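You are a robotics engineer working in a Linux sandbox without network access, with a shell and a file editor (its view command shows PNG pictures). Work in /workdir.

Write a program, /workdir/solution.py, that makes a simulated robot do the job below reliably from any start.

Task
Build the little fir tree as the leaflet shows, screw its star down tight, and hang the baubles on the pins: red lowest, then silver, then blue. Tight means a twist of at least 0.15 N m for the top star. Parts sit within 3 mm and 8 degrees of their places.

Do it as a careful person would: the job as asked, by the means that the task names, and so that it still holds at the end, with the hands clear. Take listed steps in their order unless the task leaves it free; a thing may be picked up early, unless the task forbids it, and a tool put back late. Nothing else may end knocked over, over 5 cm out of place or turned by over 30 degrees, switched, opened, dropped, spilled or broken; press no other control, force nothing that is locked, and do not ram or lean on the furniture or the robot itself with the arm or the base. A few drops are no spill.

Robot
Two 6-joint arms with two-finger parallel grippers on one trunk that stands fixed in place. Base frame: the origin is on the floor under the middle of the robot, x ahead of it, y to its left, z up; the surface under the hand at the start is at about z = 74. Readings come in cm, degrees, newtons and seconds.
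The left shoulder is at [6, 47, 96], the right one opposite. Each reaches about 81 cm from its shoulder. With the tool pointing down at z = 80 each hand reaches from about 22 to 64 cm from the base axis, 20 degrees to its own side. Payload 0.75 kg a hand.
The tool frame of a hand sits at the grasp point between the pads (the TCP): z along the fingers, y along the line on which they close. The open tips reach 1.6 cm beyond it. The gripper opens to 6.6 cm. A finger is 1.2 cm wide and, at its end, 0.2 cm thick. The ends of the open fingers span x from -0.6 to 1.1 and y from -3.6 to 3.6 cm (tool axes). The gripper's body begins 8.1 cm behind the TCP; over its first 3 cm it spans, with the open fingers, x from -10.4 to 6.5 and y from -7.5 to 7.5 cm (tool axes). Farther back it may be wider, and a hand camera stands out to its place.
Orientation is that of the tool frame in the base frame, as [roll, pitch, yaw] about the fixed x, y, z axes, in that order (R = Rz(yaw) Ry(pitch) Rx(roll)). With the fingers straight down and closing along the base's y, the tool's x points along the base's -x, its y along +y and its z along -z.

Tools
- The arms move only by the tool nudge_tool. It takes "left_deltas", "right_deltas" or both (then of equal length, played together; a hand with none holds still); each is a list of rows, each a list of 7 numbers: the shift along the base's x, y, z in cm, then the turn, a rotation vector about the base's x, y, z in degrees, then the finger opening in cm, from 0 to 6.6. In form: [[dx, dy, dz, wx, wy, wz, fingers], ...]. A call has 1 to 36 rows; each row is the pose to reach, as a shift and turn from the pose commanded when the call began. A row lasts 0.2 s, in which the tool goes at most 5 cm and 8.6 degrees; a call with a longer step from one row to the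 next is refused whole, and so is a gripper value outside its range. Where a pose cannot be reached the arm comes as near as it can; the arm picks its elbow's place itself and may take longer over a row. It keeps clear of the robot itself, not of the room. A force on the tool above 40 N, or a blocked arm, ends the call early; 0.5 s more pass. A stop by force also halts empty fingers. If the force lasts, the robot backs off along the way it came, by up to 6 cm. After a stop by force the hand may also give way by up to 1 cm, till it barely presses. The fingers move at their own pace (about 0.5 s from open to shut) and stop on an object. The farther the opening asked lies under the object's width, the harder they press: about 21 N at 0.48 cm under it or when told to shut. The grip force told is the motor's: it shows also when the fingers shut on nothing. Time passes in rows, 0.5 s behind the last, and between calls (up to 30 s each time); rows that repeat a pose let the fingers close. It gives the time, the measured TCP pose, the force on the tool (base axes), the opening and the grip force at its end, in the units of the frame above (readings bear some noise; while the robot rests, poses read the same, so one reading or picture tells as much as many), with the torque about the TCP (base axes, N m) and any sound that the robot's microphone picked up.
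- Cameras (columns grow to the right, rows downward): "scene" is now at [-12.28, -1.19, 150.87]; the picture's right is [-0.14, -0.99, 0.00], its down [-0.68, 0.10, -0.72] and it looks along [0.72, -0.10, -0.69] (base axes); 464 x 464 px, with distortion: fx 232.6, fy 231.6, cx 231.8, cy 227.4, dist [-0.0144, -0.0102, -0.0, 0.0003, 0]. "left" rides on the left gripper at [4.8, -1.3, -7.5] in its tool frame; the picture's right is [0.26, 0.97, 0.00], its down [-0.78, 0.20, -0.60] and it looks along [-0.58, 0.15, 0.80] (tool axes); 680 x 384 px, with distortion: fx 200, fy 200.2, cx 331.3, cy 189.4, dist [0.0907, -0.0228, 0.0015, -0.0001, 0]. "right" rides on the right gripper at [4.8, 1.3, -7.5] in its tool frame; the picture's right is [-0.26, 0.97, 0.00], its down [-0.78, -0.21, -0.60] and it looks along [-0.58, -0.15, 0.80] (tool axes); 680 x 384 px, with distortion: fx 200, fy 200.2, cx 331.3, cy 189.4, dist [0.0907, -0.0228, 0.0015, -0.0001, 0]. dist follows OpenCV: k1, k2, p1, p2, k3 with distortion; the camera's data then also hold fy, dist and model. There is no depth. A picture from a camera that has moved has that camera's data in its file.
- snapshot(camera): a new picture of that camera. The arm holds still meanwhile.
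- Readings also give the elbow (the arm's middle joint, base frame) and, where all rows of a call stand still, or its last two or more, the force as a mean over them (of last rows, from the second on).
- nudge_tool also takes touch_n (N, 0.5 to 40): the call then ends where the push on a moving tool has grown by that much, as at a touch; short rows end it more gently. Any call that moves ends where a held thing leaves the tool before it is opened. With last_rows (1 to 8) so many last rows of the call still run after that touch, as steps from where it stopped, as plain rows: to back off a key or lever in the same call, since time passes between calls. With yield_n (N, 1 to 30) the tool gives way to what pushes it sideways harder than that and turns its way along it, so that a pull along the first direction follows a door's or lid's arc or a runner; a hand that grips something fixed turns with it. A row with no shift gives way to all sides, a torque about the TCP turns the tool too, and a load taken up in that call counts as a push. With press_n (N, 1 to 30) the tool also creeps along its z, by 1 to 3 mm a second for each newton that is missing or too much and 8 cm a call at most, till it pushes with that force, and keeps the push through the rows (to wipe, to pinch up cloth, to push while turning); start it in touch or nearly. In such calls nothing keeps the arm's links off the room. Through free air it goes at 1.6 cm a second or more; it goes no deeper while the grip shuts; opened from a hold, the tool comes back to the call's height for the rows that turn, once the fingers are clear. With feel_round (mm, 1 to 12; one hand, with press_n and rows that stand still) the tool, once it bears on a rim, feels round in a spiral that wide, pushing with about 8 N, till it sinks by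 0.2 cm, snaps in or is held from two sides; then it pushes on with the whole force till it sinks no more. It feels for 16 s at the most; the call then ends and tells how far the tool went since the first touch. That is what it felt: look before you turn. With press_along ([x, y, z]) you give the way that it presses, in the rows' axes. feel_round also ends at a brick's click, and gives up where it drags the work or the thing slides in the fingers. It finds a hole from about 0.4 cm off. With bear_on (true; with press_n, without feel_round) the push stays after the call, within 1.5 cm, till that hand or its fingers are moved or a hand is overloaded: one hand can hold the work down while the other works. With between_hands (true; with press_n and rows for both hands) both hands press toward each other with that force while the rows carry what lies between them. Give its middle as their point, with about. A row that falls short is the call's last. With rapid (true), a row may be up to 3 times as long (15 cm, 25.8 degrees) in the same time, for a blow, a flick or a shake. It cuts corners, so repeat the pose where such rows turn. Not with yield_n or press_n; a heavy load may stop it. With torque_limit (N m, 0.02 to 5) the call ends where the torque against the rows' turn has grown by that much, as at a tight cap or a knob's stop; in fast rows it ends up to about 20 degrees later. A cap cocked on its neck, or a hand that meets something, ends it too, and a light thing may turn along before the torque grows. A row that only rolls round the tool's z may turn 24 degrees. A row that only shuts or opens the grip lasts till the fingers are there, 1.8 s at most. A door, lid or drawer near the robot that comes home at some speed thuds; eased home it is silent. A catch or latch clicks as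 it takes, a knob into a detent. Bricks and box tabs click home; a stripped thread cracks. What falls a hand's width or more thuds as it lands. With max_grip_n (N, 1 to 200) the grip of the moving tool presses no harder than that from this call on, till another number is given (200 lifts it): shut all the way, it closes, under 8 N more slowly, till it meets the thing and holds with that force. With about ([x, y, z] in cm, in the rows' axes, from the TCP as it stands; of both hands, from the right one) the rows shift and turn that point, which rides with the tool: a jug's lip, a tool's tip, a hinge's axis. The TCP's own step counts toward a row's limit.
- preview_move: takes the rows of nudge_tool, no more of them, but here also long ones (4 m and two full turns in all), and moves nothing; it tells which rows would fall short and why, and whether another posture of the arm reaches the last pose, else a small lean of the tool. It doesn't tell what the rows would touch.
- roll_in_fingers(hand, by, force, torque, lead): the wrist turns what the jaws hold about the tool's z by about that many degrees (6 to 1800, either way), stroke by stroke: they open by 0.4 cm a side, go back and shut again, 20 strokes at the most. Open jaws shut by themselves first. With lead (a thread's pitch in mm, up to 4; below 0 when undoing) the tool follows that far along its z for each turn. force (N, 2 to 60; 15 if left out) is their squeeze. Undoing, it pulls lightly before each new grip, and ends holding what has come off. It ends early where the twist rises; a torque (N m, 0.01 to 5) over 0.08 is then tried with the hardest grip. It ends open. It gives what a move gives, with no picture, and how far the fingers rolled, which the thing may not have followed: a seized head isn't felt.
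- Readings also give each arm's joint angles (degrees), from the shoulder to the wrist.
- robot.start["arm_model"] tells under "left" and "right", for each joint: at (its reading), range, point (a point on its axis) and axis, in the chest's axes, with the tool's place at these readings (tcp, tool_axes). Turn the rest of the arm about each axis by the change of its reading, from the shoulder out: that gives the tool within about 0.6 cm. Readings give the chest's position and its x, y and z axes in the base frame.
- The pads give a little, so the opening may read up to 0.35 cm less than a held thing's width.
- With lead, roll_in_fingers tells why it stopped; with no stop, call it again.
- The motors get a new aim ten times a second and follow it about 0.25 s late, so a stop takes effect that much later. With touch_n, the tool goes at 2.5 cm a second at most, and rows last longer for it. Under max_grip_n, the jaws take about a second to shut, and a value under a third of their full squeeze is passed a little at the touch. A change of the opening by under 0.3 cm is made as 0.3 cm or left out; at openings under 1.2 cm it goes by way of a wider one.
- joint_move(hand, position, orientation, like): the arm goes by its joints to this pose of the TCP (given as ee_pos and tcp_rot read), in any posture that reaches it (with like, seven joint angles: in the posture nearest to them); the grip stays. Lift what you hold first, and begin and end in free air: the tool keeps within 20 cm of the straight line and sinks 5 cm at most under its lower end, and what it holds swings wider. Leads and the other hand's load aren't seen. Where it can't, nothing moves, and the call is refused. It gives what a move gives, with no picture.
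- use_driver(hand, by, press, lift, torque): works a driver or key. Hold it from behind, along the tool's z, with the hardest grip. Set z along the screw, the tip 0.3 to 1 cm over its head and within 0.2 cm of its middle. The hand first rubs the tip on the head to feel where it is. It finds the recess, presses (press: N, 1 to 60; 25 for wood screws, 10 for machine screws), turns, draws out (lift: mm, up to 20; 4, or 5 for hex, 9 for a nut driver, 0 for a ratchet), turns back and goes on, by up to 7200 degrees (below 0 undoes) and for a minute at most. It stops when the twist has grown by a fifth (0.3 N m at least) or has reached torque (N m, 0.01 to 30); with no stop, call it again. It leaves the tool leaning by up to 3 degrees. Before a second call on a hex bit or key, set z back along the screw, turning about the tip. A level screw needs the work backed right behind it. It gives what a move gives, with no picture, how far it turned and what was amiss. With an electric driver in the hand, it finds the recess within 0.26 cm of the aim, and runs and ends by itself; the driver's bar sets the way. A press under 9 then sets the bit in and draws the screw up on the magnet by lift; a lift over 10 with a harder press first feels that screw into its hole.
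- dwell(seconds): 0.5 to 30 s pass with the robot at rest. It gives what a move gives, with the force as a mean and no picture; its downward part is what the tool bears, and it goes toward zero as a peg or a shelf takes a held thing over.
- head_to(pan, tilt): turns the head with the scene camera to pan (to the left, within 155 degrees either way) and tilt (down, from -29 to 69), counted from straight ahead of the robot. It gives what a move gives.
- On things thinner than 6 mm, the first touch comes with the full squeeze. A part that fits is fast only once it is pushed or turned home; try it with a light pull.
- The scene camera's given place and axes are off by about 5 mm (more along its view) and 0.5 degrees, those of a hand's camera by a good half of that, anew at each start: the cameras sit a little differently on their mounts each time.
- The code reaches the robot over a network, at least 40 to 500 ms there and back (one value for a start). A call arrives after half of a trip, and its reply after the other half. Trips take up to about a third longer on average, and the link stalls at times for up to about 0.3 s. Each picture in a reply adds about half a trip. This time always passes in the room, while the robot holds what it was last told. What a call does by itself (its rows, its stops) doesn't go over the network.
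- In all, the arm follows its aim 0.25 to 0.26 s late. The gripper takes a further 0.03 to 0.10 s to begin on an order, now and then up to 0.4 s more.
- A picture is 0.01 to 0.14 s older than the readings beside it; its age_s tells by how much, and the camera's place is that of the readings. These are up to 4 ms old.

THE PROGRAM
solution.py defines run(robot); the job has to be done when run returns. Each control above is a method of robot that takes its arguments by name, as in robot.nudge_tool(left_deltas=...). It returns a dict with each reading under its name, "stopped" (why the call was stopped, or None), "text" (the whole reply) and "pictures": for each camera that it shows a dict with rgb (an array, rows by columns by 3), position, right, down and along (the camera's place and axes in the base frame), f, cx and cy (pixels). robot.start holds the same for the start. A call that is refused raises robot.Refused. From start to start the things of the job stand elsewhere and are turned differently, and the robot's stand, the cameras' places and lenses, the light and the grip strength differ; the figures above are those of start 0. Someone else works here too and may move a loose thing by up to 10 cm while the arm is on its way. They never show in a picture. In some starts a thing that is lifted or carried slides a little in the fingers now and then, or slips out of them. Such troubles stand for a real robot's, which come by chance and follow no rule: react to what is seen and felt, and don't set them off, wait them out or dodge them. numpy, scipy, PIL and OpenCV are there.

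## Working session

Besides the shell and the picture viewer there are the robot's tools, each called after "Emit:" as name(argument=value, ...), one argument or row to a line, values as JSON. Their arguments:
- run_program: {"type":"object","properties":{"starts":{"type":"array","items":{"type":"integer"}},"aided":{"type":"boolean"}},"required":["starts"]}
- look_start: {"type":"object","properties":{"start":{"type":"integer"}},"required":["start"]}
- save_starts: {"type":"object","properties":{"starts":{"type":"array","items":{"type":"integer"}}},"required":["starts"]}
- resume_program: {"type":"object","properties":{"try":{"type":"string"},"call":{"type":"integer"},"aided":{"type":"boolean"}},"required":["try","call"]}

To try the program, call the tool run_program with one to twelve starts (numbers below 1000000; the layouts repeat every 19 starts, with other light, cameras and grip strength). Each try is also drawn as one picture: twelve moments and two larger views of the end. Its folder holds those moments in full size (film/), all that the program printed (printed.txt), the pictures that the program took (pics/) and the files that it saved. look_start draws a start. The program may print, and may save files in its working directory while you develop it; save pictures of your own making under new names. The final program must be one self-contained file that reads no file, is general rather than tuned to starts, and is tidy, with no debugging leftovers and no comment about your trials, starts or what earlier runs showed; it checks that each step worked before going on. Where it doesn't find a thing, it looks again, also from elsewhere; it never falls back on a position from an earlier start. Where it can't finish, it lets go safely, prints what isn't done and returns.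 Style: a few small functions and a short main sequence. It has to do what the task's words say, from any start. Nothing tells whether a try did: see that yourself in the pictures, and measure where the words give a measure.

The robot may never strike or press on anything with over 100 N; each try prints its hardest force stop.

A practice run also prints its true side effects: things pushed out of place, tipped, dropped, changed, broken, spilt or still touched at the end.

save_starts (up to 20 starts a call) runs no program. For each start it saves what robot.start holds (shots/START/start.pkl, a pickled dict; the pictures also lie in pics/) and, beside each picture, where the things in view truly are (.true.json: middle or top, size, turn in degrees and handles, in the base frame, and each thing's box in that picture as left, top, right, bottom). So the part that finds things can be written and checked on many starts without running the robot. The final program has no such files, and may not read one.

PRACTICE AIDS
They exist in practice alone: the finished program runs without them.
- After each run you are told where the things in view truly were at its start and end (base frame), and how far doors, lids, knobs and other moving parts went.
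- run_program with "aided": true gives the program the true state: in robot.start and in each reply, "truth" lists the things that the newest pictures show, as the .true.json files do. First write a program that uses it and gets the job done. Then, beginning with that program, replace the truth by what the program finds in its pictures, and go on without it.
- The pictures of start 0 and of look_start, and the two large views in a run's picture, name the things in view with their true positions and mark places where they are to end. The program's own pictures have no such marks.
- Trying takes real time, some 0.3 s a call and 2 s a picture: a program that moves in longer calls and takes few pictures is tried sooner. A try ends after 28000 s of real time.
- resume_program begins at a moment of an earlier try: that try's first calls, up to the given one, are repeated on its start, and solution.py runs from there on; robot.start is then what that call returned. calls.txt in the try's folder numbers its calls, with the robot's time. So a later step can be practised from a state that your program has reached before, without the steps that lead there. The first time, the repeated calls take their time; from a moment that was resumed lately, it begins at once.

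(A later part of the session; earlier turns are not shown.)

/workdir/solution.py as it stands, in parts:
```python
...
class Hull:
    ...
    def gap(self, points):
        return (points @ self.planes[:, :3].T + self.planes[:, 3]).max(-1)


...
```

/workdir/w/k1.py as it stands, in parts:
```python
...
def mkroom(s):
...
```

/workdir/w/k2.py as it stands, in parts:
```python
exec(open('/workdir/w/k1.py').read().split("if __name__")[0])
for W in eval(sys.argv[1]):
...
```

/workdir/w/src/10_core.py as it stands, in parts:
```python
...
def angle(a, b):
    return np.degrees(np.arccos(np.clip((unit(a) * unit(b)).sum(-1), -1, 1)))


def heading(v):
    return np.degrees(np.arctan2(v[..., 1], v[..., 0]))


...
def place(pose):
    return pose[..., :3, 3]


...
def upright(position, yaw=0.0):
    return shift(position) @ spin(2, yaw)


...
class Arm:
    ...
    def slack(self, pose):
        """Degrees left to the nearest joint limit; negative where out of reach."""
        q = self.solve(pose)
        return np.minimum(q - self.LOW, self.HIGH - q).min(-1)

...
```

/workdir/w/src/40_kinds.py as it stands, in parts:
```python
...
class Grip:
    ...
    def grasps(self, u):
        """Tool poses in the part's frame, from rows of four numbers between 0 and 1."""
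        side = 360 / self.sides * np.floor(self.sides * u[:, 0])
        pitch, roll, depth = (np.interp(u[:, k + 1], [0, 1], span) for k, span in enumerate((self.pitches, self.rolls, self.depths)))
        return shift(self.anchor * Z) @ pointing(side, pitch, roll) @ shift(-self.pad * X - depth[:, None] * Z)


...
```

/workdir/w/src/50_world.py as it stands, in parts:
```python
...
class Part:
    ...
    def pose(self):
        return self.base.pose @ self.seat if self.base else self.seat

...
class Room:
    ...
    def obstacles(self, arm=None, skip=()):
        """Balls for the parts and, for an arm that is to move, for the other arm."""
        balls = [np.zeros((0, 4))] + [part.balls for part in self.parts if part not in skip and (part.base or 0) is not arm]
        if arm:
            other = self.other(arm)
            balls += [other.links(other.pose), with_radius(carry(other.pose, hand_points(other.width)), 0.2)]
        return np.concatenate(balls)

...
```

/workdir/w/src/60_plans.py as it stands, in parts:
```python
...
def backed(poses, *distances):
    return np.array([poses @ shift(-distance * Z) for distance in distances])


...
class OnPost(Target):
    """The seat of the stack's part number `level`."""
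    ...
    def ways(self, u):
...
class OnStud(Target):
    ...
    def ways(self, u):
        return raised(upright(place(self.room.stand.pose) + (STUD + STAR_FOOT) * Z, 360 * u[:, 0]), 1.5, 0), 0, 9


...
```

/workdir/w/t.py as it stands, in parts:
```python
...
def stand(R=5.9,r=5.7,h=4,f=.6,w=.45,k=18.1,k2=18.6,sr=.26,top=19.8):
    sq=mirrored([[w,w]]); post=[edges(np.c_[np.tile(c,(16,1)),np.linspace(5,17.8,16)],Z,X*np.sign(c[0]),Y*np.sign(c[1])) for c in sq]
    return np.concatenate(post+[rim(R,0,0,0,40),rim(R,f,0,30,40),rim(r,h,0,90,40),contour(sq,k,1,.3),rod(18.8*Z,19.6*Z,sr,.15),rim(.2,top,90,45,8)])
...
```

```bash
cd /workdir; cat w/src/45_find.py w/src/50_world.py w/src/60_plans.py
```

```text
# ----------------------------------------------------------------- finding

SURE, LIKELY = 0.55, 0.35
FREE, LEVEL = (1, 1, 1, 30, 30, 30), (1, 1, 0.3, 0.3, 0.3, 30)


def nearest(views, point, count=6):
    return sorted((view for view in views if view.sees(point)), key=lambda view: length(view.eye - point))[:count]


def tints_at(points, views, within=45):
    """The colour that most pictures show at each point; NaN where none does."""
    seen = []
    for view in views:
        colours = sample(view.colours, view.project(points))
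        shown = (colours[..., 3] > 0.99) & (length(points - view.eye) < within)
        seen.append(np.where(shown[..., None], np.log((colours[..., [0, 2]] + 8) / (colours[..., [1]] + 8)), np.nan))
    ranked = np.sort(seen, 0)
    return np.take_along_axis(ranked, np.isfinite(ranked).sum(0, keepdims=True) // 2, 0)[0]


def merit(kind, pose, views):
    """How well the pictures bear out such a part at this pose: about 0.6 if true, 0.1 if not."""
    if not views:
        return 0.0
    likeness = np.nan_to_num(kind.likeness(tints_at(carry(pose, kind.core), views))).mean()
    return min(kind.shown(pose, views), evidence(kind.shape, pose, views)[0] + 0.08) * min(1.0, likeness / 0.4)


def settle(kind, poses, views, spread):
    """The pose that fits best, searched from these guesses; `spread` tells which ways it may vary."""
    for blur in (2, 1):
        best = poses[np.argsort(-kind.shown(poses, views, blur))[:6]]
        scatter = np.minimum(spread, [0.3] * 3 + [14] * 3) * RANDOM.random((72, 2)).repeat(3, 1)
        poses = np.r_[best, moved(np.tile(best, (12, 1, 1)), RANDOM.normal(size=(72, 6)) * scatter)]
    return fit(kind.shape, poses[kind.shown(poses, views, 1).argmax()], views, spread, reach=0.3)


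def peaks(kind, spots, views):
    """The spots that look most like the middle of such a part, the best first."""
    tiles, scores = np.unique(spots[:, :2] // 6, axis=0, return_inverse=True)[1].ravel(), np.zeros(len(spots))
    core = kind.core if kind.blob is not None else circle(1, 0, 6)
    for tile in range(tiles.max() + 1):
        members = np.flatnonzero(tiles == tile)
        close = nearest(views, spots[members].mean(0), 8)
        if close:
            scores[members] = np.nan_to_num(kind.likeness(tints_at(spots[members, None] + core, close))).mean(1)
            scores[scores < 0.25 * (tiles == tile)] = 0
            members = members[scores[members] > 0]
            if len(members) and kind.blob is not None:
                scores[members] = np.minimum(scores[members], 0.6) * evidence(kind.blob, shift(spots[members]), close, 2)[0]
    while scores.max() > 0.02:
        spot = spots[scores.argmax()]
        scores[length(spots - spot) < 2.2] = 0
        yield spot


def identify(kind, spot, views, count=300):
    """The merit and the pose of such a part at about this spot, however it lies."""
    close, poses = nearest(views, spot + kind.core.mean(0)), []
    if not close:
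        return 0.0, shift(spot)
    spread, scatter = (LEVEL, 0) if kind is STAND else (FREE, 9)
    for tilt in kind.tilts:
        if kind in BAUBLES or kind is STAND:
            start = fit(kind.blob, shift(spot), close, (0.3, 0.3, 0.1, 0.1, 0.1, 0.1), reach=0.35, rounds=4)
        else:
            start = shift(spot + RANDOM.normal(size=(count, 3)) * 0.22)
        first, last = RANDOM.uniform(0, 360, (2, count))
        if kind is STAR and tilt > 90:
            last = RANDOM.normal(90, 12, count)
        poses.append(settle(kind, start @ spin(2, first) @ spin(1, RANDOM.normal(tilt, scatter, count)) @ spin(2, last), close, spread))
    pose = poses[kind.shown(np.array(poses), close).argmax()]
    return merit(kind, pose, close), pose


def look_alikes(kind):
    return next((family for family in (BOUGHS, [BEAD, SLEEVE]) if kind in family), [kind])


def census(kinds, floor, views, taken=()):
    """Looks for these parts above the floor points, away from the places taken. Returns (kind, pose) of those found."""
    wanted, taken, guesses, found = list(kinds), list(taken), [], []

    def free(point):
        return all(length(point - other) > 1.8 for other in taken)

    def accept(least):
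        for score, pose, kind in sorted(guesses, key=lambda guess: -guess[0]):
            if score > least and kind in wanted and free(place(pose)):
                wanted.remove(kind)
                taken.append(place(pose))
                found.append((kind, pose, score))

    for kind in dict.fromkeys(kinds):
        spots = np.concatenate([floor + height * Z for height in kind.heights])
        for spot in itertools.islice(filter(free, peaks(kind, spots, views)), kinds.count(kind) + 10):
            if kind not in wanted:
                break
            guesses.append(max(((*identify(other, spot, views), other) for other in look_alikes(kind)), key=lambda guess: guess[0]))
            accept(SURE)
    accept(LIKELY)
    return found


# ---------------------------------------------------------------- the room

class Part:
    """A thing of the job. Its `seat` is its pose on its `base`: the stand, an arm, or None for the room."""

    def __init__(self, kind, pose):
        self.kind, self.base, self.seat = kind, None, pose

    @property
    def pose(self):
        return self.base.pose @ self.seat if self.base else self.seat

    def put(self, pose, base=None):
        self.base, self.seat = base, inverse(base.pose) @ pose if base else pose

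    @property
    def balls(self):
        return carry_balls(self.pose, self.kind.balls)


class Room:
    """The arms and all that is known of what lies around them."""

    def __init__(self, robot):
        self.robot, self.arms = robot, [Arm(robot, 'left'), Arm(robot, 'right')]
        self.parts, self.stand, self.steps, self.front = [], None, [], 24.0
        self.solids = [block([0, 120], [-90, 90], [0, TABLE]), block([-30, 14], [-60, 60], [0, 88])]

    def other(self, arm):
        return self.arms[arm is self.arms[0]]

    def on(self, base):
        return [part for part in self.parts if part.base is base and part is not self.stand]

    def floor(self, points):
        """The points of the table, the boards or the racks that lie under these."""
        points = points * [1, 1, 0] + TABLE * Z
        for step in self.steps:
            top = step.hull.max_bound[2]
            points[step.gap(points * [1, 1, 0] + (TABLE + 0.1) * Z) < 0, 2] = top
        return points

    def floor_near(self, point, span):
        points = grid(np.arange(self.front - 1, 78, 0.5), np.arange(-56, 56, 0.5), [0])
        points = self.floor(points[length((points - point)[:, :2]) < span])
        return points[np.min([solid.gap(points + Z) for solid in self.solids], 0) > 0]

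    def obstacles(self, arm=None, skip=()):
        """Balls for the parts and, for an arm that is to move, for the other arm."""
        balls = [np.zeros((0, 4))] + [part.balls for part in self.parts if part not in skip and (part.base or 0) is not arm]
        if arm:
            other = self.other(arm)
            balls += [other.links(other.pose), with_radius(carry(other.pose, hand_points(other.width)), 0.2)]
        return np.concatenate(balls)

    def clearance(self, balls, obstacles):
        solids = [(solid.gap(balls[..., :3]) - balls[..., 3]).min(-1) for solid in self.solids + self.steps]
        return np.min(solids + [ball_gap(balls, obstacles)], 0)

    def gap(self, arm, poses, opening, obstacles):
        """How far the arm stays from everything with its tool at each of these poses."""
        points = carry(poses, hand_points(opening))
        low, high = points.min((0, 1)) - 5, points.max((0, 1)) + 5
        close = obstacles[((obstacles[:, :3] > low) & (obstacles[:, :3] < high)).all(1)]
        gaps = [solid.gap(points).min(-1) for solid in self.solids + self.steps]
        return np.min(gaps + [hand_gap(poses, opening, close), self.clearance(arm.links(poses), obstacles)], 0)


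def match_rectangle(mask, points, half, side=0):
    """Where a rectangle of this half size fills the mask best, with nothing before or beside it."""
    offsets, options = grid(np.arange(-30, 30.1, 0.5), np.arange(-30, 30.1, 0.5), [0]), []
    for yaw in range(-24, 25, 2):
        local = offsets @ spin(2, yaw)[:3, :3]
        outside = (np.abs(local[:, :2]) - half).max(1)
        kernel = np.where(outside < 0, 1.0, -1.0 * ((outside < 2) & (local[:, 0] < half[0])))
        score = cv2.filter2D(np.float32(mask), -1, kernel.reshape(121, 121), borderType=cv2.BORDER_CONSTANT).ravel()
        score[points[:, 1] * side < 0] = 0
        options.append((score.max(), upright(points[score.argmax()], yaw)))
    return max(options, key=lambda option: option[0])[1]


def map_furniture(room, views):
    """Finds the table's front edge, the boards and the leaflet, and levels the arms' frame on the boards."""
    xs = np.arange(18, 82, 0.5)
    points = grid(xs, np.arange(-58, 58, 0.5), [BOARD])
    red, blue = tints_at(points, views).T.reshape(2, len(xs), -1)
    warmth = red - blue - np.nanpercentile((red - blue)[(xs > 30) & (xs < 58)], 20)
    edge = np.argmax((warmth < 0.25).mean(1) > 0.3)
    warmth[:edge + 1] = np.nan
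    wood, paper = (warmth > 0.55) & (red < 0.5), (warmth > 0.2) & (warmth < 0.55)
    outline_, boards = slab(mirrored([[14.95, 12.97]]), -0.78, -0.06, 1.5), []
    for side in (1, -1):
        pose = match_rectangle(wood, points, (15, 13), side)
        boards.append(fit(outline_, pose, nearest(views, place(pose), 10), reach=1.0))
    across, middle = unit(place(boards[0]) - place(boards[1])), np.mean(place(np.array(boards)), 0)
    up = unit(np.cross(np.cross(across, boards[0][:3, 2] + boards[1][:3, 2]), across))
    level = shift([*middle[:2], BOARD]) @ turn(np.degrees(np.cross(up, Z))) @ shift(-middle)
    for arm in room.arms:
        arm.level = level
    for view in views:
        view.locate()
    boards = [upright([*place(board)[:2], BOARD], heading(board[:3, 0])) for board in boards]
    room.front = xs[edge]
    room.steps = [block([-15, 15], [-13, 13], [-5, 0], board) for board in boards]
    room.steps += [block([x - 1.5, x + 1.5], [-6, 10], [-5, 0.8], boards[1]) for x in (-10, -3.5)]
    leaflet = match_rectangle(paper, points, (2.6, 21)) @ shift(-3 * X)
    room.solids.append(Hull(carry(leaflet, np.r_[grid([0, 28], [-22, 22], [-5, 0]), grid([14.5, 28], [-22, 22], [27])])))


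# ---------------------------------------------------------------- planning
# A way of doing something is made from a row of numbers between 0 and 1, and the search
# keeps the row whose poses leave most room. Poses come as [step along the way, row, 4, 4].

TIGHT, WIDE, HOVER = 0.4, 2.0, 6.0


@dataclass
class Stage:
    """Straight moves of one arm through these tool poses, each of which should keep its margin."""
    arm: Arm
    poses: np.ndarray
    opening: float
    obstacles: np.ndarray
    margins: tuple


def ease(room, stages, cost, bound):
    """For each row the least share of any margin that it keeps. Only the most promising are tried in full."""
    score = np.minimum(bound, 1.5) + np.zeros(len(cost))
    for stage in stages:
        leaps = np.abs(np.diff(stage.arm.solve(stage.poses), axis=0)).max((0, 2), initial=0)
        lowest = (stage.poses[..., 2, :3] @ hand_points(stage.opening).T).min(-1) + stage.poses[..., 2, 3]
        score = np.min([score, stage.arm.slack(stage.poses).min(0) / 6, (90 - leaps) / 10, (lowest.min(0) - TABLE) / TIGHT], 0)
    tried = np.argsort(cost - score)[:250]
    result = score - 100
    for stage in stages:
        for poses, margin in zip(stage.poses, stage.margins):
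            score[tried] = np.minimum(score[tried], room.gap(stage.arm, poses[tried], stage.opening, stage.obstacles) / margin)
    result[tried] = score[tried]
    return result


def choose(room, design, size, what, count=4000):
    """The best of the ways that `design` makes: it turns rows into (stages, cost, bound on ease, results)."""
    for _ in range(3):
        u = RANDOM.random((count, size))
        for scatter in (0.06, 0.04, 0.02, 0.01, 0):
            stages, cost, bound, results = design(u)
            cost = cost + np.zeros(len(u))
            eases = ease(room, stages, cost, bound)
            order = np.argsort(cost - np.minimum(3 * eases - 1.4, np.minimum(eases, 0.75 + 0.25 * eases)))[:10]
            u = np.clip(np.r_[u[order], np.tile(u[order], (8, 1)) + RANDOM.normal(size=(80, size)) * scatter], 0, 0.9999)
        if eases[order[0]] > 0.45:
            return [result[..., order[0], :, :] for result in results] + [eases[order[0]], cost[order[0]]]
    raise Trouble(f'no room to {what}')


def backed(poses, *distances):
    return np.array([poses @ shift(-distance * Z) for distance in distances])


def raised(poses, *heights):
    return np.array([shift(np.multiply.outer(height, Z)) @ poses for height in heights])


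def taking(room, arm, part, grip, grasps):
    """The stages, the cost and the bound on ease of picking the part up with these grasps."""
    tool = part.pose @ grasps
    stages = [Stage(arm, backed(tool, HOVER, 1.5, 0), grip.opening, room.obstacles(arm), (1.2, TIGHT, TIGHT)),
              Stage(arm, raised(tool, 0, 5), grip.width, room.obstacles(arm, [part]), (TIGHT, 1.2))]
    depth = (inverse(grasps) @ [0, 0, grip.anchor, 1])[:, 2]
    cost = 0.5 * depth + 0.6 * np.abs(tool[:, 2, 1])
    return stages, cost, (hand_gap(grasps, grip.width, part.kind.balls) + 0.5) / TIGHT


def leaving(room, arm, part, grasps, way, opening):
    """The stages of bringing the part along the way, letting go and backing off."""
    tool, obstacles = way @ grasps, room.obstacles(arm, [part])
    return [Stage(arm, tool, opening, obstacles, (1.2,) + (TIGHT,) * (len(way) - 1)),
            Stage(arm, backed(tool[-1], 2.5, 7), opening, obstacles, (TIGHT, 1.5))]


class Target:
    """Where a part is to go. `ways` makes its poses from the hover to the release, their cost and a bound on their ease."""
    size, grip = 0, None

    def __init__(self, room, kind):
        self.room, self.kind, self.grip = room, kind, self.grip or kind.grip


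class OnPost(Target):
    """The seat of the stack's part number `level`."""
    size = 3

    def __init__(self, room, level):
        super().__init__(room, STACK[level])
        height = POT + 2 * sum(kind.rise for kind in STACK[:level]) + self.kind.rise
        self.seat = upright(height * Z, 90 * (level // 2 % 2))
        self.entry = STUD + self.kind.rise - height

    def ways(self, u):
        if self.kind in BOUGHS:
            turned = spin(2, 180 * np.floor(2 * u[:, 0]))
        else:
            turned = spin(2, 360 * u[:, 0]) @ spin(0, 180 * np.floor(2 * u[:, 1]))
        drop = np.minimum(0.1 + 3 * u[:, 2], self.entry - 2.4).clip(0.1)
        return raised(self.room.stand.pose @ self.seat @ turned, self.entry + 1.5, (self.entry + drop) / 2, drop), 0.25 * drop, 9


class OnStud(Target):
    """The star's place, a thread's length above its seat."""
    size, grip = 1, BY_PLATE

    def ways(self, u):
        return raised(upright(place(self.room.stand.pose) + (STUD + STAR_FOOT) * Z, 360 * u[:, 0]), 1.5, 0), 0, 9


class OnPin(Target):
    """The pin at one end (0 or 180 degrees) of a bough."""
    size = 4

    def __init__(self, room, kind, bough, end):
        super().__init__(room, kind)
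        self.bough, self.end = bough, end

    @property
    def root(self):
        """The pose at the pin's root, with x along the pin."""
        return self.bough.pose @ spin(2, self.end) @ shift([self.bough.kind.reach + 0.1, 0, -0.07]) @ spin(1, -PIN_SLOPE)

    def ways(self, u):
        swing, twist, tip = (2 * u[:, :3] - 1).T * [[60], [35], [22]]
        hanging = spin(0, swing) @ spin(1, tip) @ spin(2, twist + 180 * np.floor(2 * u[:, 3])) @ shift(-RING * Z)
        way = np.array([self.root @ shift([along, 0, down]) @ hanging for along, down in ((4, 0), (2.2, 0), (0.75, 0), (0.7, -0.25))])
        return way, (swing / 70) ** 2 + (twist / 45) ** 2 + 0.3 * ((tip - 10) / 30) ** 2, 9


class OnTable(Target):
    """A free, flat spot away from the tree, where a part can be laid as it lies now."""
    size = 3

    def __init__(self, room, part, tree):
        super().__init__(room, part.kind)
        self.part, self.tree, self.lying = part, tree, shift(-place(part.pose)) @ part.pose

    def ways(self, u):
        room, balls = self.room, carry_balls(self.lying, self.kind.balls)
        spots = room.floor(np.c_[room.front + 8 + 30 * u[:, 0], 96 * u[:, 1] - 48, u[:, 0]])
        flat = np.ptp(room.floor(spots[:, None] + circle(3.5, 0, 8))[..., 2], axis=1) < 0.1
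        apart = ball_gap(with_radius(spots[:, None], length(balls).max()), room.obstacles(skip=[self.part]))
        pose = upright(spots + (0.2 - (balls[:, 2] - balls[:, 3]).min()) * Z, 360 * u[:, 2]) @ self.lying
        return raised(pose, 4, 0), 0, np.minimum(apart / 3, length((spots - self.tree)[:, :2]) - 20) - 9 * ~flat


class WorkSpot(Target):
    """A place on the table where both arms reach the whole tree and one comes straight down on its top."""
    size, YAW = 2, -40

    def ways(self, u):
        room, (left, right) = self.room, self.room.arms
        spots = np.c_[room.front + 6.5 + 20 * u[:, 0], 30 * u[:, 1] - 12, np.full(len(u), TABLE)]
        boards = np.min([step.gap(spots) for step in room.steps], 0)
        loose = ball_gap(with_radius(spots[:, None], 0.0), room.obstacles(skip=[room.stand]))
        cost = 0.08 * length(spots - right.shoulder) + 0.15 * np.maximum(36 - spots[:, 0], 0) + 0.2 * np.maximum(10 - loose, 0)
        bound = np.minimum(boards - 5.7, 54.5 - length((spots - left.shoulder)[:, :2]))
        return raised(upright(spots, self.YAW), 2.5, 0), cost, bound


def plan_move(room, arm, part, target):
    """A grasp that both picks the part up and brings it to its target."""
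    def design(u):
        grasps, (way, price, limit) = target.grip.grasps(u), target.ways(u[:, 4:])
        stages, cost, bound = taking(room, arm, part, target.grip, grasps)
        stages += leaving(room, arm, part, grasps, way, target.grip.opening)
        return stages, cost + price, np.minimum(bound, limit), [grasps, way]
    return choose(room, design, 4 + target.size, f'move the {part.kind.name}', count=12000)


def plan_placing(room, arm, part, target, stay=0.0):
    """The way to the target for a part as it sits in the hand; `stay` weighs keeping the hand as it is turned now."""
    def design(u):
        way, cost, bound = target.ways(u)
        grasp = inverse(part.seat)
        cost = cost + stay * length(rotation_of(way[0] @ inverse(part.pose)))
        return leaving(room, arm, part, grasp, way, target.grip.opening), cost, bound, [way]
    return choose(room, design, target.size, f'place the {part.kind.name}', count=1500)


def plan_second_grasp(room, arm, part, first, target):
    """A grasp for the target that can be made while the other hand holds the part with the grasp `first`."""
    grip, holder = target.grip, with_radius(carry(first, hand_points(part.kind.grip.width)), 0.0)
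    opened = with_radius(carry(first, hand_points(part.kind.grip.opening)), 0.0)

    def design(u):
        grasps, (way, cost, bound) = grip.grasps(u), target.ways(u[:, 4:])
        gaps = [hand_gap(grasps, grip.width, part.kind.balls) + 0.5, hand_gap(grasps, grip.opening, part.kind.balls),
                hand_gap(grasps, grip.width, opened), hand_gap(grasps, grip.width, holder)]
        gaps += [hand_gap(poses, grip.opening, holder) for poses in backed(grasps, 0, 2)]
        gaps.append(hand_gap(grasps, grip.width, carry_balls(first @ shift(-2 * Z) @ inverse(first), opened)))
        return leaving(room, arm, part, grasps, way, grip.opening), cost, np.minimum(np.min(gaps, 0) / TIGHT, bound), [grasps]
    return choose(room, design, 4 + target.size, f'take the {part.kind.name} over', count=3000)


def plan_meeting(room, part, giver, first, second):
    """A pose of the part at which one hand can give it and the other can take it."""
    obstacles = room.obstacles(skip=[part])

    def design(u):
        poses = shift([26, -20, 86] + u[:, :3] * [28, 40, 30]) @ pointing(360 * u[:, 3], 180 * u[:, 4] - 90, 360 * u[:, 5])
        holds = ((giver, poses @ first), (room.other(giver), poses @ second))
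        stages = [Stage(arm, backed(tool, 0, HOVER), 4.0, obstacles, (2 * WIDE, WIDE)) for arm, tool in holds]
        one, two = (arm.links(tool) for arm, tool in holds)
        apart = length(one[:, :, None, :3] - two[:, None, :, :3]).min((1, 2)) - 8
        return stages, 0.02 * (poses[:, 2, 3] - 86), apart / 8, [poses]
    return choose(room, design, 6, f'hand the {part.kind.name} over', count=12000)


def plan_handover(room, giver, part, target):
    """A grasp to pick the part up with, from which the other hand can take it to its target."""
    for _ in range(6):
        liking = RANDOM.normal(size=3) * 0.4

        def design(u):
            grasps = part.kind.grip.grasps(u)
            stages, cost, bound = taking(room, giver, part, part.kind.grip, grasps)
            return stages, grasps[:, :3, 2] @ liking + cost, bound, [grasps]
        first = choose(room, design, 4, f'pick the {part.kind.name} up')[0]
        try:
            second = plan_second_grasp(room, room.other(giver), part, first, target)
            m = plan_meeting(room, part, giver, first, second[0])
            return first, second, m, _
        except Trouble as x:
            print(x)
            continue
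    raise Trouble(f'no way to hand the {part.kind.name} over')
```

```bash
cd /workdir; cat w/k1.py w/t2.py w/dev.py w/e2.py; head -c 600 w/cal.py; tail -20 w/cal.py | cut -c1-200; cat w/build.sh
```

```text
exec(open('/workdir/w/dev.py').read())
KINDS={k.name:k for k in [STAND,STAR,BEAD,SLEEVE]+BOUGHS+BAUBLES}
def mkroom(s):
    rb=Fake(); rb.start=pickle.load(open(f'/workdir/shots/{s}/start.pkl','rb')); G=pickle.load(open(f'w/found{s}.pkl','rb'))
    room=Room(rb); room.front,room.steps,room.solids=G['front'],G['steps'],G['solids']
    P=room.solids[-1].hull.points.copy()
    if P[8,0]-P[0,0]<10: P[8:10]+=7.5*X-Z; room.solids[-1]=Hull(P)
    room.parts=[Part(KINDS[n],T) for n,T in G['F']]
    if room.parts[0].kind is not STAND: room.parts.insert(0,Part(STAND,shift([41,8,74])))
    room.stand=room.parts[0]
    for a in room.arms: a.joints=a.goal=a.solve(shift([26,36*a.sign,108])@pointing(-20*a.sign,85))
    return room
def pit(T): return '%.0f'%(90-angle(T[:3,2],-Z))
def attempt(room,part,tg):
    L,R=room.arms; a=L if place(part.pose)[1]>15 else R; txt=part.kind.name[:3]; c=9
    try:
        g,way,e,c=plan_move(room,a,part,tg); txt+=f' e{e:.1f} c{c:.1f} p{pit(part.pose@g)}>{pit(way[-1]@g)}'
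    except Trouble as x: txt+=' NO'
    if c>1.5:
        try: f,(s2,e2,c2),(m,e3,c3),n=plan_handover(room,a,part,tg); txt+=f' H{n} e{e2:.1f} c{c2:.1f} e{e3:.1f} {place(m).round()}'
        except Trouble as x: txt+=f' H-FAIL{place(part.pose)}{angle(part.pose[:3,2],Z):.0f}'
    return txt
if __name__=='__main__':
  for s in map(int,sys.argv[1:]):
    room=mkroom(s); L,R=room.arms; o=[]; t0=time.time(); st=room.stand
    st.put(upright(place(st.pose),WorkSpot.YAW+wrap(heading(st.pose[:3,0])-WorkSpot.YAW,90)))
    for a in (L,R):
        try: g,way,e,c=plan_move(room,a,st,WorkSpot(room,STAND)); o.append(f'W{a.side} {place(way[-1])} e{e:.1f} c{c:.1f} near {ball_gap(with_radius(place(way[-1])[None],0.),room.obstacles(skip=[st])):.1f}'); W=way[-1]
        except Trouble: o.append('W NO')
    st.put(W)
    for lv,kind in enumerate(STACK):
        part=[p for p in room.on(None) if p.kind is kind][0]; tg=OnPost(room,lv); o.append(attempt(room,part,tg)); part.put(room.stand.pose@tg.seat,room.stand)
    part=[p for p in room.on(None) if p.kind is STAR][0]; o.append(attempt(room,part,OnStud(room,STAR))); part.put(st.pose@shift(21.55*Z),st)
    for k,kind in enumerate(BAUBLES):
        b=[p for p in room.parts if p.kind is BOUGHS[k]][0]
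        for end in (0,180):
            part=([p for p in room.on(None) if p.kind is kind]+[None])[0]; tg=OnPin(room,kind,b,end)
            if not part: continue
            o.append(attempt(room,part,tg)); part.put(tg.root@spin(1,20)@shift([.2,0,-2.9]),room.stand)
    print(s,f'{time.time()-t0:.0f}s',' | '.join(o),flush=True)
exec(open('/workdir/w/dev.py').read())
RG=pickle.load(open('w/rigid.pkl','rb'))
for s in map(int,sys.argv[1:]):
    D,arms,views=load(s); views=[v for v in views if v.tag in('survey','post')]; t0=time.time()
    room=Room(arms[0].robot); room.arms=arms; map_furniture(room,views); lf=room.solids[-1].hull.min_bound; Lv=arms[0].level
    TR=[(t['name'],carry(Lv@RG[s],np.array([t['centre']]))[0],t['tilt'],t['yaw']) for t in D['truth']]
    fl=room.floor_near(0*X,999)
    F=census([STAND],fl,views)+census(BOUGHS,fl[fl[:,1]>0],views)+census([STAR]+BAUBLES*2+[BEAD]*4+[SLEEVE],fl[fl[:,1]<15],views)
    o=[]
    for k,T,e in F:
        c=place(T)+(T[:3,2] if 'bauble' in k.name else 0); t=min(TR,key=lambda t:length((t[1]-c)[:2])); d=length((t[1]-c)[:2]); a=angle(T[:3,2],Z); 
        ok=d<.5 and k.name.split()[0] in t[0].split() and (abs(a-t[2])<8 or k in(BEAD,SLEEVE) and abs(180-a-t[2])<8)
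        o.append(f'{k.name[:3]}{e*100:.0f}'+('' if ok or k is STAR else f'[{t[0][:9]} {d:.1f} {t[2]}/{a:.0f}]'))
        if k is STAND: o.append('yaw%.1f'%wrap(heading((inverse(Lv@RG[s])@T)[:3,0])-t[3],90))
    print(s,len(F),f'{time.time()-t0:.0f}s',place(Lv@RG[s]@shift([45,0,74]))[2].round(2),lf[:2],room.front,*o,flush=True); pickle.dump(dict(F=[(k.name,T) for k,T,e in F],lf=lf,level=Lv,front=room.front,steps=room.steps,solids=room.solids),open(f'w/found{s}.pkl','wb'))
import pickle,time,glob,sys,os
for f in sorted(glob.glob('/workdir/w/src/*.py')): exec(compile(open(f).read(),f,'exec'))
np.set_printoptions(precision=2, suppress=True, linewidth=200)
warnings.simplefilter('ignore')
class Fake: pass
def load(s,name='data.pkl'):
    f=sorted(glob.glob(f'/workdir/runs/*_start{s}/{name}'))[-1]; D=pickle.load(open(f,'rb'))
    rb=Fake(); rb.start=D.get('start') or pickle.load(open(f'/workdir/shots/{s}/start.pkl','rb'))
    arms=[Arm(rb,'left'),Arm(rb,'right')]
    for a,(o,m) in zip(arms,D['cal']): a.offsets,a.mount=o,m
    views=[]
    for e in D['log']:
        a=arms[e['arm']=='right']; a.width=e['width']; v=View(e['pic'],a); v.tag=e['tag']; v.e=e; views.append(v)
    return D,arms,views
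def sheet(ims,cols,out='/workdir/w/a.png'):
    h=max(i.shape[0] for i in ims); w=max(i.shape[1] for i in ims); W=np.zeros((h*((len(ims)+cols-1)//cols),w*cols,3),np.uint8)
    for k,i in enumerate(ims): W[h*(k//cols):h*(k//cols)+i.shape[0],w*(k%cols):w*(k%cols)+i.shape[1]]=i
    cv2.imwrite(out,W[...,::-1])
def virtual(v,centre,half,n=240,up=Z):
    "picture re-aimed at centre, upright, spanning +-half cm; returns image and projector"
    z=unit(centre-v.eye); x=unit(np.cross(z,up)); y=np.cross(z,x); d=length(centre-v.eye)
    g=(np.arange(n)+.5)/n*2*half-half; P=centre+g[None,:,None]*x+g[:,None,None]*y
    uv=v.project(P).astype(np.float32); im=cv2.remap(v.rgb,uv[...,0],uv[...,1],cv2.INTER_CUBIC)
    def pr(p):
        q=p-v.eye; s=d/(q@z); return (np.stack([q@x*s,q@y*s],-1)+half)/(2*half)*n-.5
    return im,pr
def dots(im,uv,c=(255,0,255),r=1):
    for u in np.reshape(uv,(-1,2)): 
        if np.all(abs(u)<5000): cv2.circle(im,(int(round(u[0]*8)),int(round(u[1]*8))),int(r*8),c,-1,cv2.LINE_AA,3)

def show(shape,pose,v,half=3,n=264,label=None):
    im,pr=virtual(v,place(pose),half,n); p,_,_,w=outline(shape,pose,v.eye); dots(im,pr(p[w>0]),r=.9)
    if label: cv2.putText(im,label,(2,12),0,.42,(255,255,0))
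    return im
def near(views,c,n=4,far=40):
    return sorted([v for v in views if v.sees(c) and length(v.eye-c)<far],key=lambda v:length(v.eye-c))[:n]
import pickle,time
warnings.simplefilter('ignore')
np.set_printoptions(precision=2, suppress=True, linewidth=200)
S=[(57,-33,88,-40,110),(55,-26,88,-85,120),(25,-21,88,-45,120),(36,-20,89,-30,115),(37,-42,88,-35,120),(25,-49,94,5,70),(30,-22,91,35,90),(54,-23,89,70,95),(57,-26,88,100,110),(59,-25,90,130,120),(41,-20,90,145,70),(57,-46,88,105,100),(46,-49,90,95,85),(28,-39,87,90,120)]
def run(robot):
    log=[]; truth={}; moves=[]
    def note(r):
        t=r.get('truth')
        if isinstance(t,dict): t=t.get('things',[])
        for x in t or []: truth[(x['name'],tuple(x['centre']))]=x
    note(robot.start)
    arms=[Arm(robot,'left'),Arm(robot,'right')]
    def park(a): return shift([30,30*a.sign,106])@pointing(-20*a.sign,85)
    for a in arms: a.jump(park(a))
    def snap(a,tag):
        r=robot.snapshot(camera=a.side); note(r); p=r['pictures'][a.side]
        log.append(dict(arm=a.side,tag=tag,pic=p,width=a.width,goal=a.goal,joints=a.joints,other=arms[a is arms[0]].joints,ow=arms[a is arms[0]].width))
        return View(p,a)
    r=robot.snapshot(camera='scene'); note(r); scene=r['pictures']['scene']
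    st=[t for t in truth.values() if t['name']=='tree stand'][0]['centre']
    balls=np.array([[st[0],st[1],z,1.0] for z in np.arange(78,94.1,1.5)]+[[st[0]+x,st[1]+y,76,2] for x,y,_ in circle(4,0,10)]+[[62+(z-74)*.35,st[1]+y,z,0] for z in range(74,102,3) for y in range(-28,22,3)])
    def clear(a,P): return np.minimum(hand_gap(P,6.6,balls),carry(P,np.concatenate(hand_corners(6.6)))[...,2].min(-1)-79)
    def go(a,T):
        best=None
        for d in (0,5,10,16,24,32):
            path=a.joint_path(a.solve(T),np.array([0,-d,0,0,d*.5,0])); c=clear(a,a.pose_at(path)).min()
            if a.slack(a.pose_at(path)).min()<-3: continue
            if best is None or c>best[0]+.05: best=(c,path)
            if c>2.5: break
        why=a.follow(np.r_[best[1],best[1][-1:]])
        moves.append((a.side,a.goal,a.joints,best[1][-1]-best[1][-2:][0]))
        if why: print('stopped',why)
    views=[]
    for a in arms:
        for s in S:
            T=shift([s[0],-s[1]*a.sign,s[2]])@pointing(-s[3]*a.sign,s[4])
            for k in range(8):
                if clear(a,T)>2.5: break
                T=shift([-.5,1.5*a.sign,.3])@T
            go(a,T); views.append(snap(a,'survey'))
        top=np.array([st[0],st[1],90.])
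        for h,p,roll,back in ((15,60,0,10),(45,45,-25,12),(80,65,0,9),(-10,75,30,9),(35,70,35,8)):
            for k in range(30):
                T=shift(top)@pointing(-h*a.sign,p-33)@shift([0,0,-back-9-k*.3])@spin(2,roll*a.sign)@inverse(shift([4.8,0,-7.5])@spin(1,-33))
                T=shift([0,k*.3*a.sign,0])@T
                if a.slack(T)>2 and clear(a,T)>2.5:
                    go(a,T); views.append(snap(a,'post')); break
        go(a,park(a))
    for a in arms:
        g=np.array([cv2.cvtColor(v.rgb,cv2.COLOR_RGB2GRAY) for v in views if v.arm is a])
        m=cv2.dilate((np.percentile(g,70,axis=0)<75).astype(np.uint8),np.ones((9,9)))==0
        for v in views:
            if v.arm is a: v.clear=m
    p=calibrate(arms,views)
    print(len(p),'med %.3f'%np.median(abs(miss(views,p))))
    rng=np.random.default_rng(1)
    for t in sorted(truth.values(),key=lambda t:(t['centre'][1]>0,t['centre'][0])):
        if t['name']=='tree stand': continue
        c=np.array(t['centre']); a=arms[0] if 'bough' in t['name'] else arms[1]
        if c[1]<-56: continue
        for dh in ((-45,45) if 'bough' not in t['name'] else (0,)):
            for k in range(60):
                T=shift(c+[0,0,6+k*.05])@pointing(a.bearing(c)+dh+rng.normal()*k,80+rng.normal()*k*.4)@shift([1.5,0,0])
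                if a.slack(T)>3 and clear(a,T)>0.5 and hand_gap(T,6.6,balls)>2: 
                    go(a,T); snap(a,t['name']); break
        if not 'bough' in t['name']: continue
    for a in arms: go(a,park(a))
    pickle.dump(dict(log=log,truth=list(truth.values()),moves=moves,scene=scene,cal=[(a.offsets,a.mount) for a in arms],pairs=p),open('data.pkl','wb'))
CAL={(28.0, 7.0, 106.0): [([-0.04, -0.001, -0.206, 1.094, 0.034, -0.933], [[0.256699, -0.775156, -0.577268, 4.686363], [0.966491, 0.205057, 0.154427, -1.18845], [-0.001333, -0.597566, 0.801819, -7.514151], [0.0, 0.0, 0.0, 1.0]]), ([-0.137, 0.224, -0.382, -0.836, 1.837, 0.989], [[-0.255845, -0.772821, -0.580768, 4.773875], [0.966712, -0.206608, -0.150933, 1.217084], [-0.003347, -0.600051, 0.799955, -7.642085], [0.0, 0.0, 0.0, 1.0]])], (39.0, 15.0, 97.0): [([-0.079, 0.215, 0.104, 0.034, -0.579, -2.093], [[0.255859, -0.782121, -0.568175, 4.296154], [0.966712, 0.205779, 0.152063, -1.006682], [-0.0CAL={(28.0, 7.0, 106.0): [([-0.04, -0.001, -0.206, 1.094, 0.034, -0.933], [[0.256699, -0.775156, -0.577268, 4.686363], [0.966491, 0.205057, 0.154427, -1.18845], [-0.001333, -0.597566, 0.801819, -7.514

def known_cal(robot,arms):
    k=min(CAL,key=lambda k:length(np.subtract(k,robot.start['left_ee_pos'])))
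    for a,(o,m) in zip(arms,CAL[k]): a.offsets,a.mount=np.array(o),np.array(m)
#!/bin/bash
# usage: build.sh tail.py  -> solution.py
cd /workdir; cat w/src/*.py "$@" > solution.py; python -m py_compile solution.py && wc -l solution.py
```

View /workdir/start0/pics/000_scene.png

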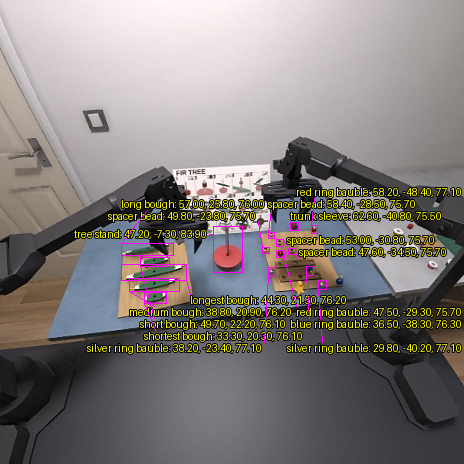

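```bash
cd /workdir; cat w/o1.txt w/o2.txt; cat > w/k3.py <<'E'
exec(open('/workdir/w/k1.py').read().split("if __name__")[0])
for s in (0,4,18,1):
    room=mkroom(s); L,R=room.arms; st=room.stand
    print(s, room.solids[-1].hull.points.round(0)[[0,2,8,9]].tolist())
    st.put(upright([36,4,74],-40))
    for lv,kind in enumerate(STACK[:4]):
        part=[p for p in room.on(None) if p.kind is kind][0]; tg=OnPost(room,lv)
        if lv==3:
            print(place(part.pose),heading(part.pose[:3,0]),angle(part.pose[:3,2],Z))
            grip=kind.grip
            for side in (0,.5):
                for p in np.linspace(0,1,13):
                    u=np.array([[side,p,0,.5]]); g=grip.grasps(u); T=part.pose@g
                    o=[L.slack(T)[0],L.slack(backed(T,6)[0])[0],room.gap(L,T,grip.opening,room.obstacles(L))[0],room.gap(L,backed(T,6)[0],grip.opening,room.obstacles(L))[0]]
                    for e in (0,.5):
                        way=tg.ways(np.array([[e,0,0]]))[0]; P=(way@g)[:,0]
                        o+=[L.slack(P).min(),room.gap(L,P,grip.opening,room.obstacles(L,[part])).min()]
                    if s==0: print(side,30+120*p,np.array(o))
        part.put(room.stand.pose@tg.seat,room.stand)
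E
export OMP_NUM_THREADS=1 OPENBLAS_NUM_THREADS=1; python w/k3.py
```

```text
no room to take the star over
no room to take the star over
no room to take the star over
no room to take the star over
no room to take the star over
no room to take the star over
0 31s Wleft [31.13 -0.06 74.  ] e0.9 c5.3 near 14.7 | Wright [31.78  0.07 74.  ] e0.9 c5.3 near 14.2 | sle e1.0 c0.7 p79>10 | lon e1.1 c0.5 p58>58 | bea e0.8 c0.8 p59>59 | lon NO H-FAIL[57.27 25.44 75.7 ]19 | bea e0.9 c0.7 p78>82 | med e1.0 c0.4 p90>90 | bea e0.9 c0.7 p78>77 | sho e1.1 c0.4 p90>90 | bea e1.2 c0.7 p90>89 | sho e1.1 c0.4 p90>90 | sta NO H-FAIL[ 29.48 -31.69  75.29]113 | red e1.1 c0.5 p36>46 | red e0.5 c1.8 p40>84 H0 e0.9 c0.1 e1.5 [54. -4. 89.] | sil NO H0 e0.8 c0.5 e1.5 [50. -2. 89.] | sil e0.9 c0.4 p49>41 | blu e1.3 c0.6 p71>72 | blu e1.3 c1.1 p79>67
1 21s Wleft [36.03  5.92 74.  ] e0.9 c5.2 near 17.9 | Wright [33.15  0.82 74.  ] e0.9 c5.2 near 18.1 | sle e0.9 c0.8 p43>27 | lon e1.1 c0.5 p58>58 | bea e1.0 c0.7 p60>58 | lon e1.0 c0.5 p39>40 | bea e1.0 c0.7 p75>75 | med e1.0 c0.4 p90>90 | bea e1.1 c0.7 p70>69 | sho e1.1 c0.4 p90>90 | bea e1.2 c0.6 p88>89 | sho e1.1 c0.4 p90>90 | sta NO H-FAIL[ 59.73 -31.04  75.19]90 | red e1.2 c0.5 p54>57 | red NO H0 e1.3 c0.1 e1.5 [51. -1. 88.] | sil NO H0 e0.9 c0.8 e1.4 [53. -2. 93.] | sil e1.2 c0.5 p73>76 | blu e1.3 c0.5 p56>73 | blu e0.7 c0.5 p73>64
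18 22s Wleft [36.   2.9 74. ] e0.9 c5.0 near 17.9 | Wright [38.43  6.52 74.  ] e0.6 c5.4 near 15.3 | sle e0.9 c0.6 p45>44 | lon e0.8 c0.5 p60>60 | bea e0.7 c0.9 p59>60 | lon NO H-FAIL[57.04 38.37 75.71]17 | bea e1.2 c0.6 p74>19 | med e1.0 c0.4 p90>90 | bea e1.1 c0.8 p66>23 | sho e1.1 c0.5 p89>90 | bea e0.9 c0.5 p76>14 | sho e1.1 c0.4 p90>90 | sta NO H0 e0.5 c0.0 e1.5 [ 35. -20.  92.] | red e1.3 c0.6 p60>60 | red NO H0 e0.8 c0.8 e1.5 [ 44. -16.  92.] | sil NO H0 e0.8 c0.3 e1.4 [ 39. -19.  89.] | sil e1.0 c0.6 p64>77 | blu e1.3 c0.7 p44>48 | blu e1.3 c0.6 p88>68
no room to take the star over
4 24s Wleft [35.98  2.69 74.  ] e0.9 c5.0 near 14.4 | Wright [35.99  8.97 74.  ] e0.9 c5.5 near 15.6 | sle e0.9 c0.6 p42>43 | lon e0.7 c0.6 p61>61 | bea e1.0 c0.8 p61>60 | lon NO H-FAIL[60.05 31.6  75.27]1 | bea e0.8 c0.6 p67>67 | med e1.0 c0.5 p90>85 | bea e0.9 c0.7 p78>45 | sho e1.1 c0.4 p89>90 | bea e1.2 c0.7 p62>32 | sho e1.1 c0.4 p90>90 | sta NO H1 e0.5 c0.0 e1.5 [27. -9. 89.] | red e1.2 c1.2 p86>23 | red NO H0 e1.3 c0.1 e1.3 [ 32. -18.  91.] | sil NO H0 e1.3 c0.5 e1.5 [ 29. -17.  92.] | sil e0.9 c0.7 p56>42 | blu e1.3 c0.6 p54>57 | blu e1.3 c0.7 p82>56
0 [[61.0, -31.0, 70.0], [63.0, 13.0, 70.0], [76.0, -32.0, 102.0], [77.0, 12.0, 102.0]]
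[57.27 25.44 75.7 ] -81.7451589706892 18.881999529632395
0 30.0 [ 11.13  10.56  -1.41   1.39 -12.69   1.01  18.51   1.01]
0 40.0 [18.46 18.61 -0.6   2.08  1.11  0.98 22.08  0.98]
0 50.0 [17.57 20.71 -0.61  2.72  8.53  0.93 24.78  0.93]
0 60.0 [10.97 14.1  -0.59  3.21 14.14  0.36 26.5   0.36]
0 70.0 [10.94 14.44 -0.55  3.7  19.55 -0.34 27.16 -0.34]
0 80.0 [17.82 21.9  -0.49  4.15 23.02 -0.76 26.72 -0.76]
0 90.0 [20.04 28.58 -0.44  4.28 25.48 -0.9  25.17 -0.9 ]
0 99.99999999999999 [15.46 22.45 -0.5   4.08 26.86 -0.76 22.55 -0.76]
0 110.0 [ 9.18 14.07 -0.54  3.7  27.13 -1.1  18.93 -1.1 ]
0 120.0 [ 0.63  1.97 -0.56  3.21 26.31 -1.24 13.81 -1.24]
0 130.0 [-18.05 -14.01  -0.55   2.76  24.43  -0.3    7.58  -0.3 ]
0 140.0 [-20.16 -16.81  -0.78   2.37  21.58   0.85  -0.27   0.85]
0 150.0 [-22.44 -19.76  -3.21  -0.52  17.9    1.01 -12.69   1.01]
0.5 30.0 [-22.08 -19.41  -1.74   0.95  18.51   1.01 -12.69   1.01]
0.5 40.0 [-19.82 -16.46  -0.6    2.08  22.08   0.98   1.11   0.98]
0.5 50.0 [-11.41 -13.69  -0.61   2.72  24.78   0.93   8.53   0.93]
0.5 60.0 [ 2.15  3.78 -0.6   3.21 26.5   0.36 14.14  0.36]
0.5 70.0 [10.27 15.21 -0.57  3.7  27.16 -0.34 19.55 -0.34]
0.5 80.0 [16.27 23.28 -0.51  4.08 26.72 -0.76 23.02 -0.76]
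0.5 90.0 [20.6  29.17 -0.44  4.28 25.17 -0.9  25.48 -0.9 ]
0.5 99.99999999999999 [17.26 21.39 -0.48  4.23 22.55 -0.76 26.86 -0.76]
0.5 110.0 [10.61 14.14 -0.53  3.7  18.93 -1.1  27.13 -1.1 ]
0.5 120.0 [10.99 14.11 -0.55  3.21 13.81 -1.24 26.31 -1.24]
0.5 130.0 [17.79 20.93 -0.56  2.76  7.58 -0.3  24.43 -0.3 ]
0.5 140.0 [18.6  26.82 -0.54  2.37 -0.27  0.85 21.58  0.85]
0.5 150.0 [ 13.99  20.64  -2.35   0.64 -12.69   1.01  17.9    1.01]
4 [[67.0, -15.0, 70.0], [65.0, 29.0, 70.0], [81.0, -15.0, 102.0], [80.0, 29.0, 102.0]]
[60.05 31.6  75.27] -92.07934035191802 0.8393703341008528
18 [[62.0, -17.0, 70.0], [62.0, 27.0, 70.0], [76.0, -17.0, 102.0], [76.0, 27.0, 102.0]]
[57.04 38.37 75.71] -66.42882222112377 16.98952370329727
1 [[62.0, -23.0, 70.0], [61.0, 21.0, 70.0], [77.0, -23.0, 102.0], [75.0, 21.0, 102.0]]
[54.14 34.3  76.02] 88.15012421524338 2.0961195282311347
```

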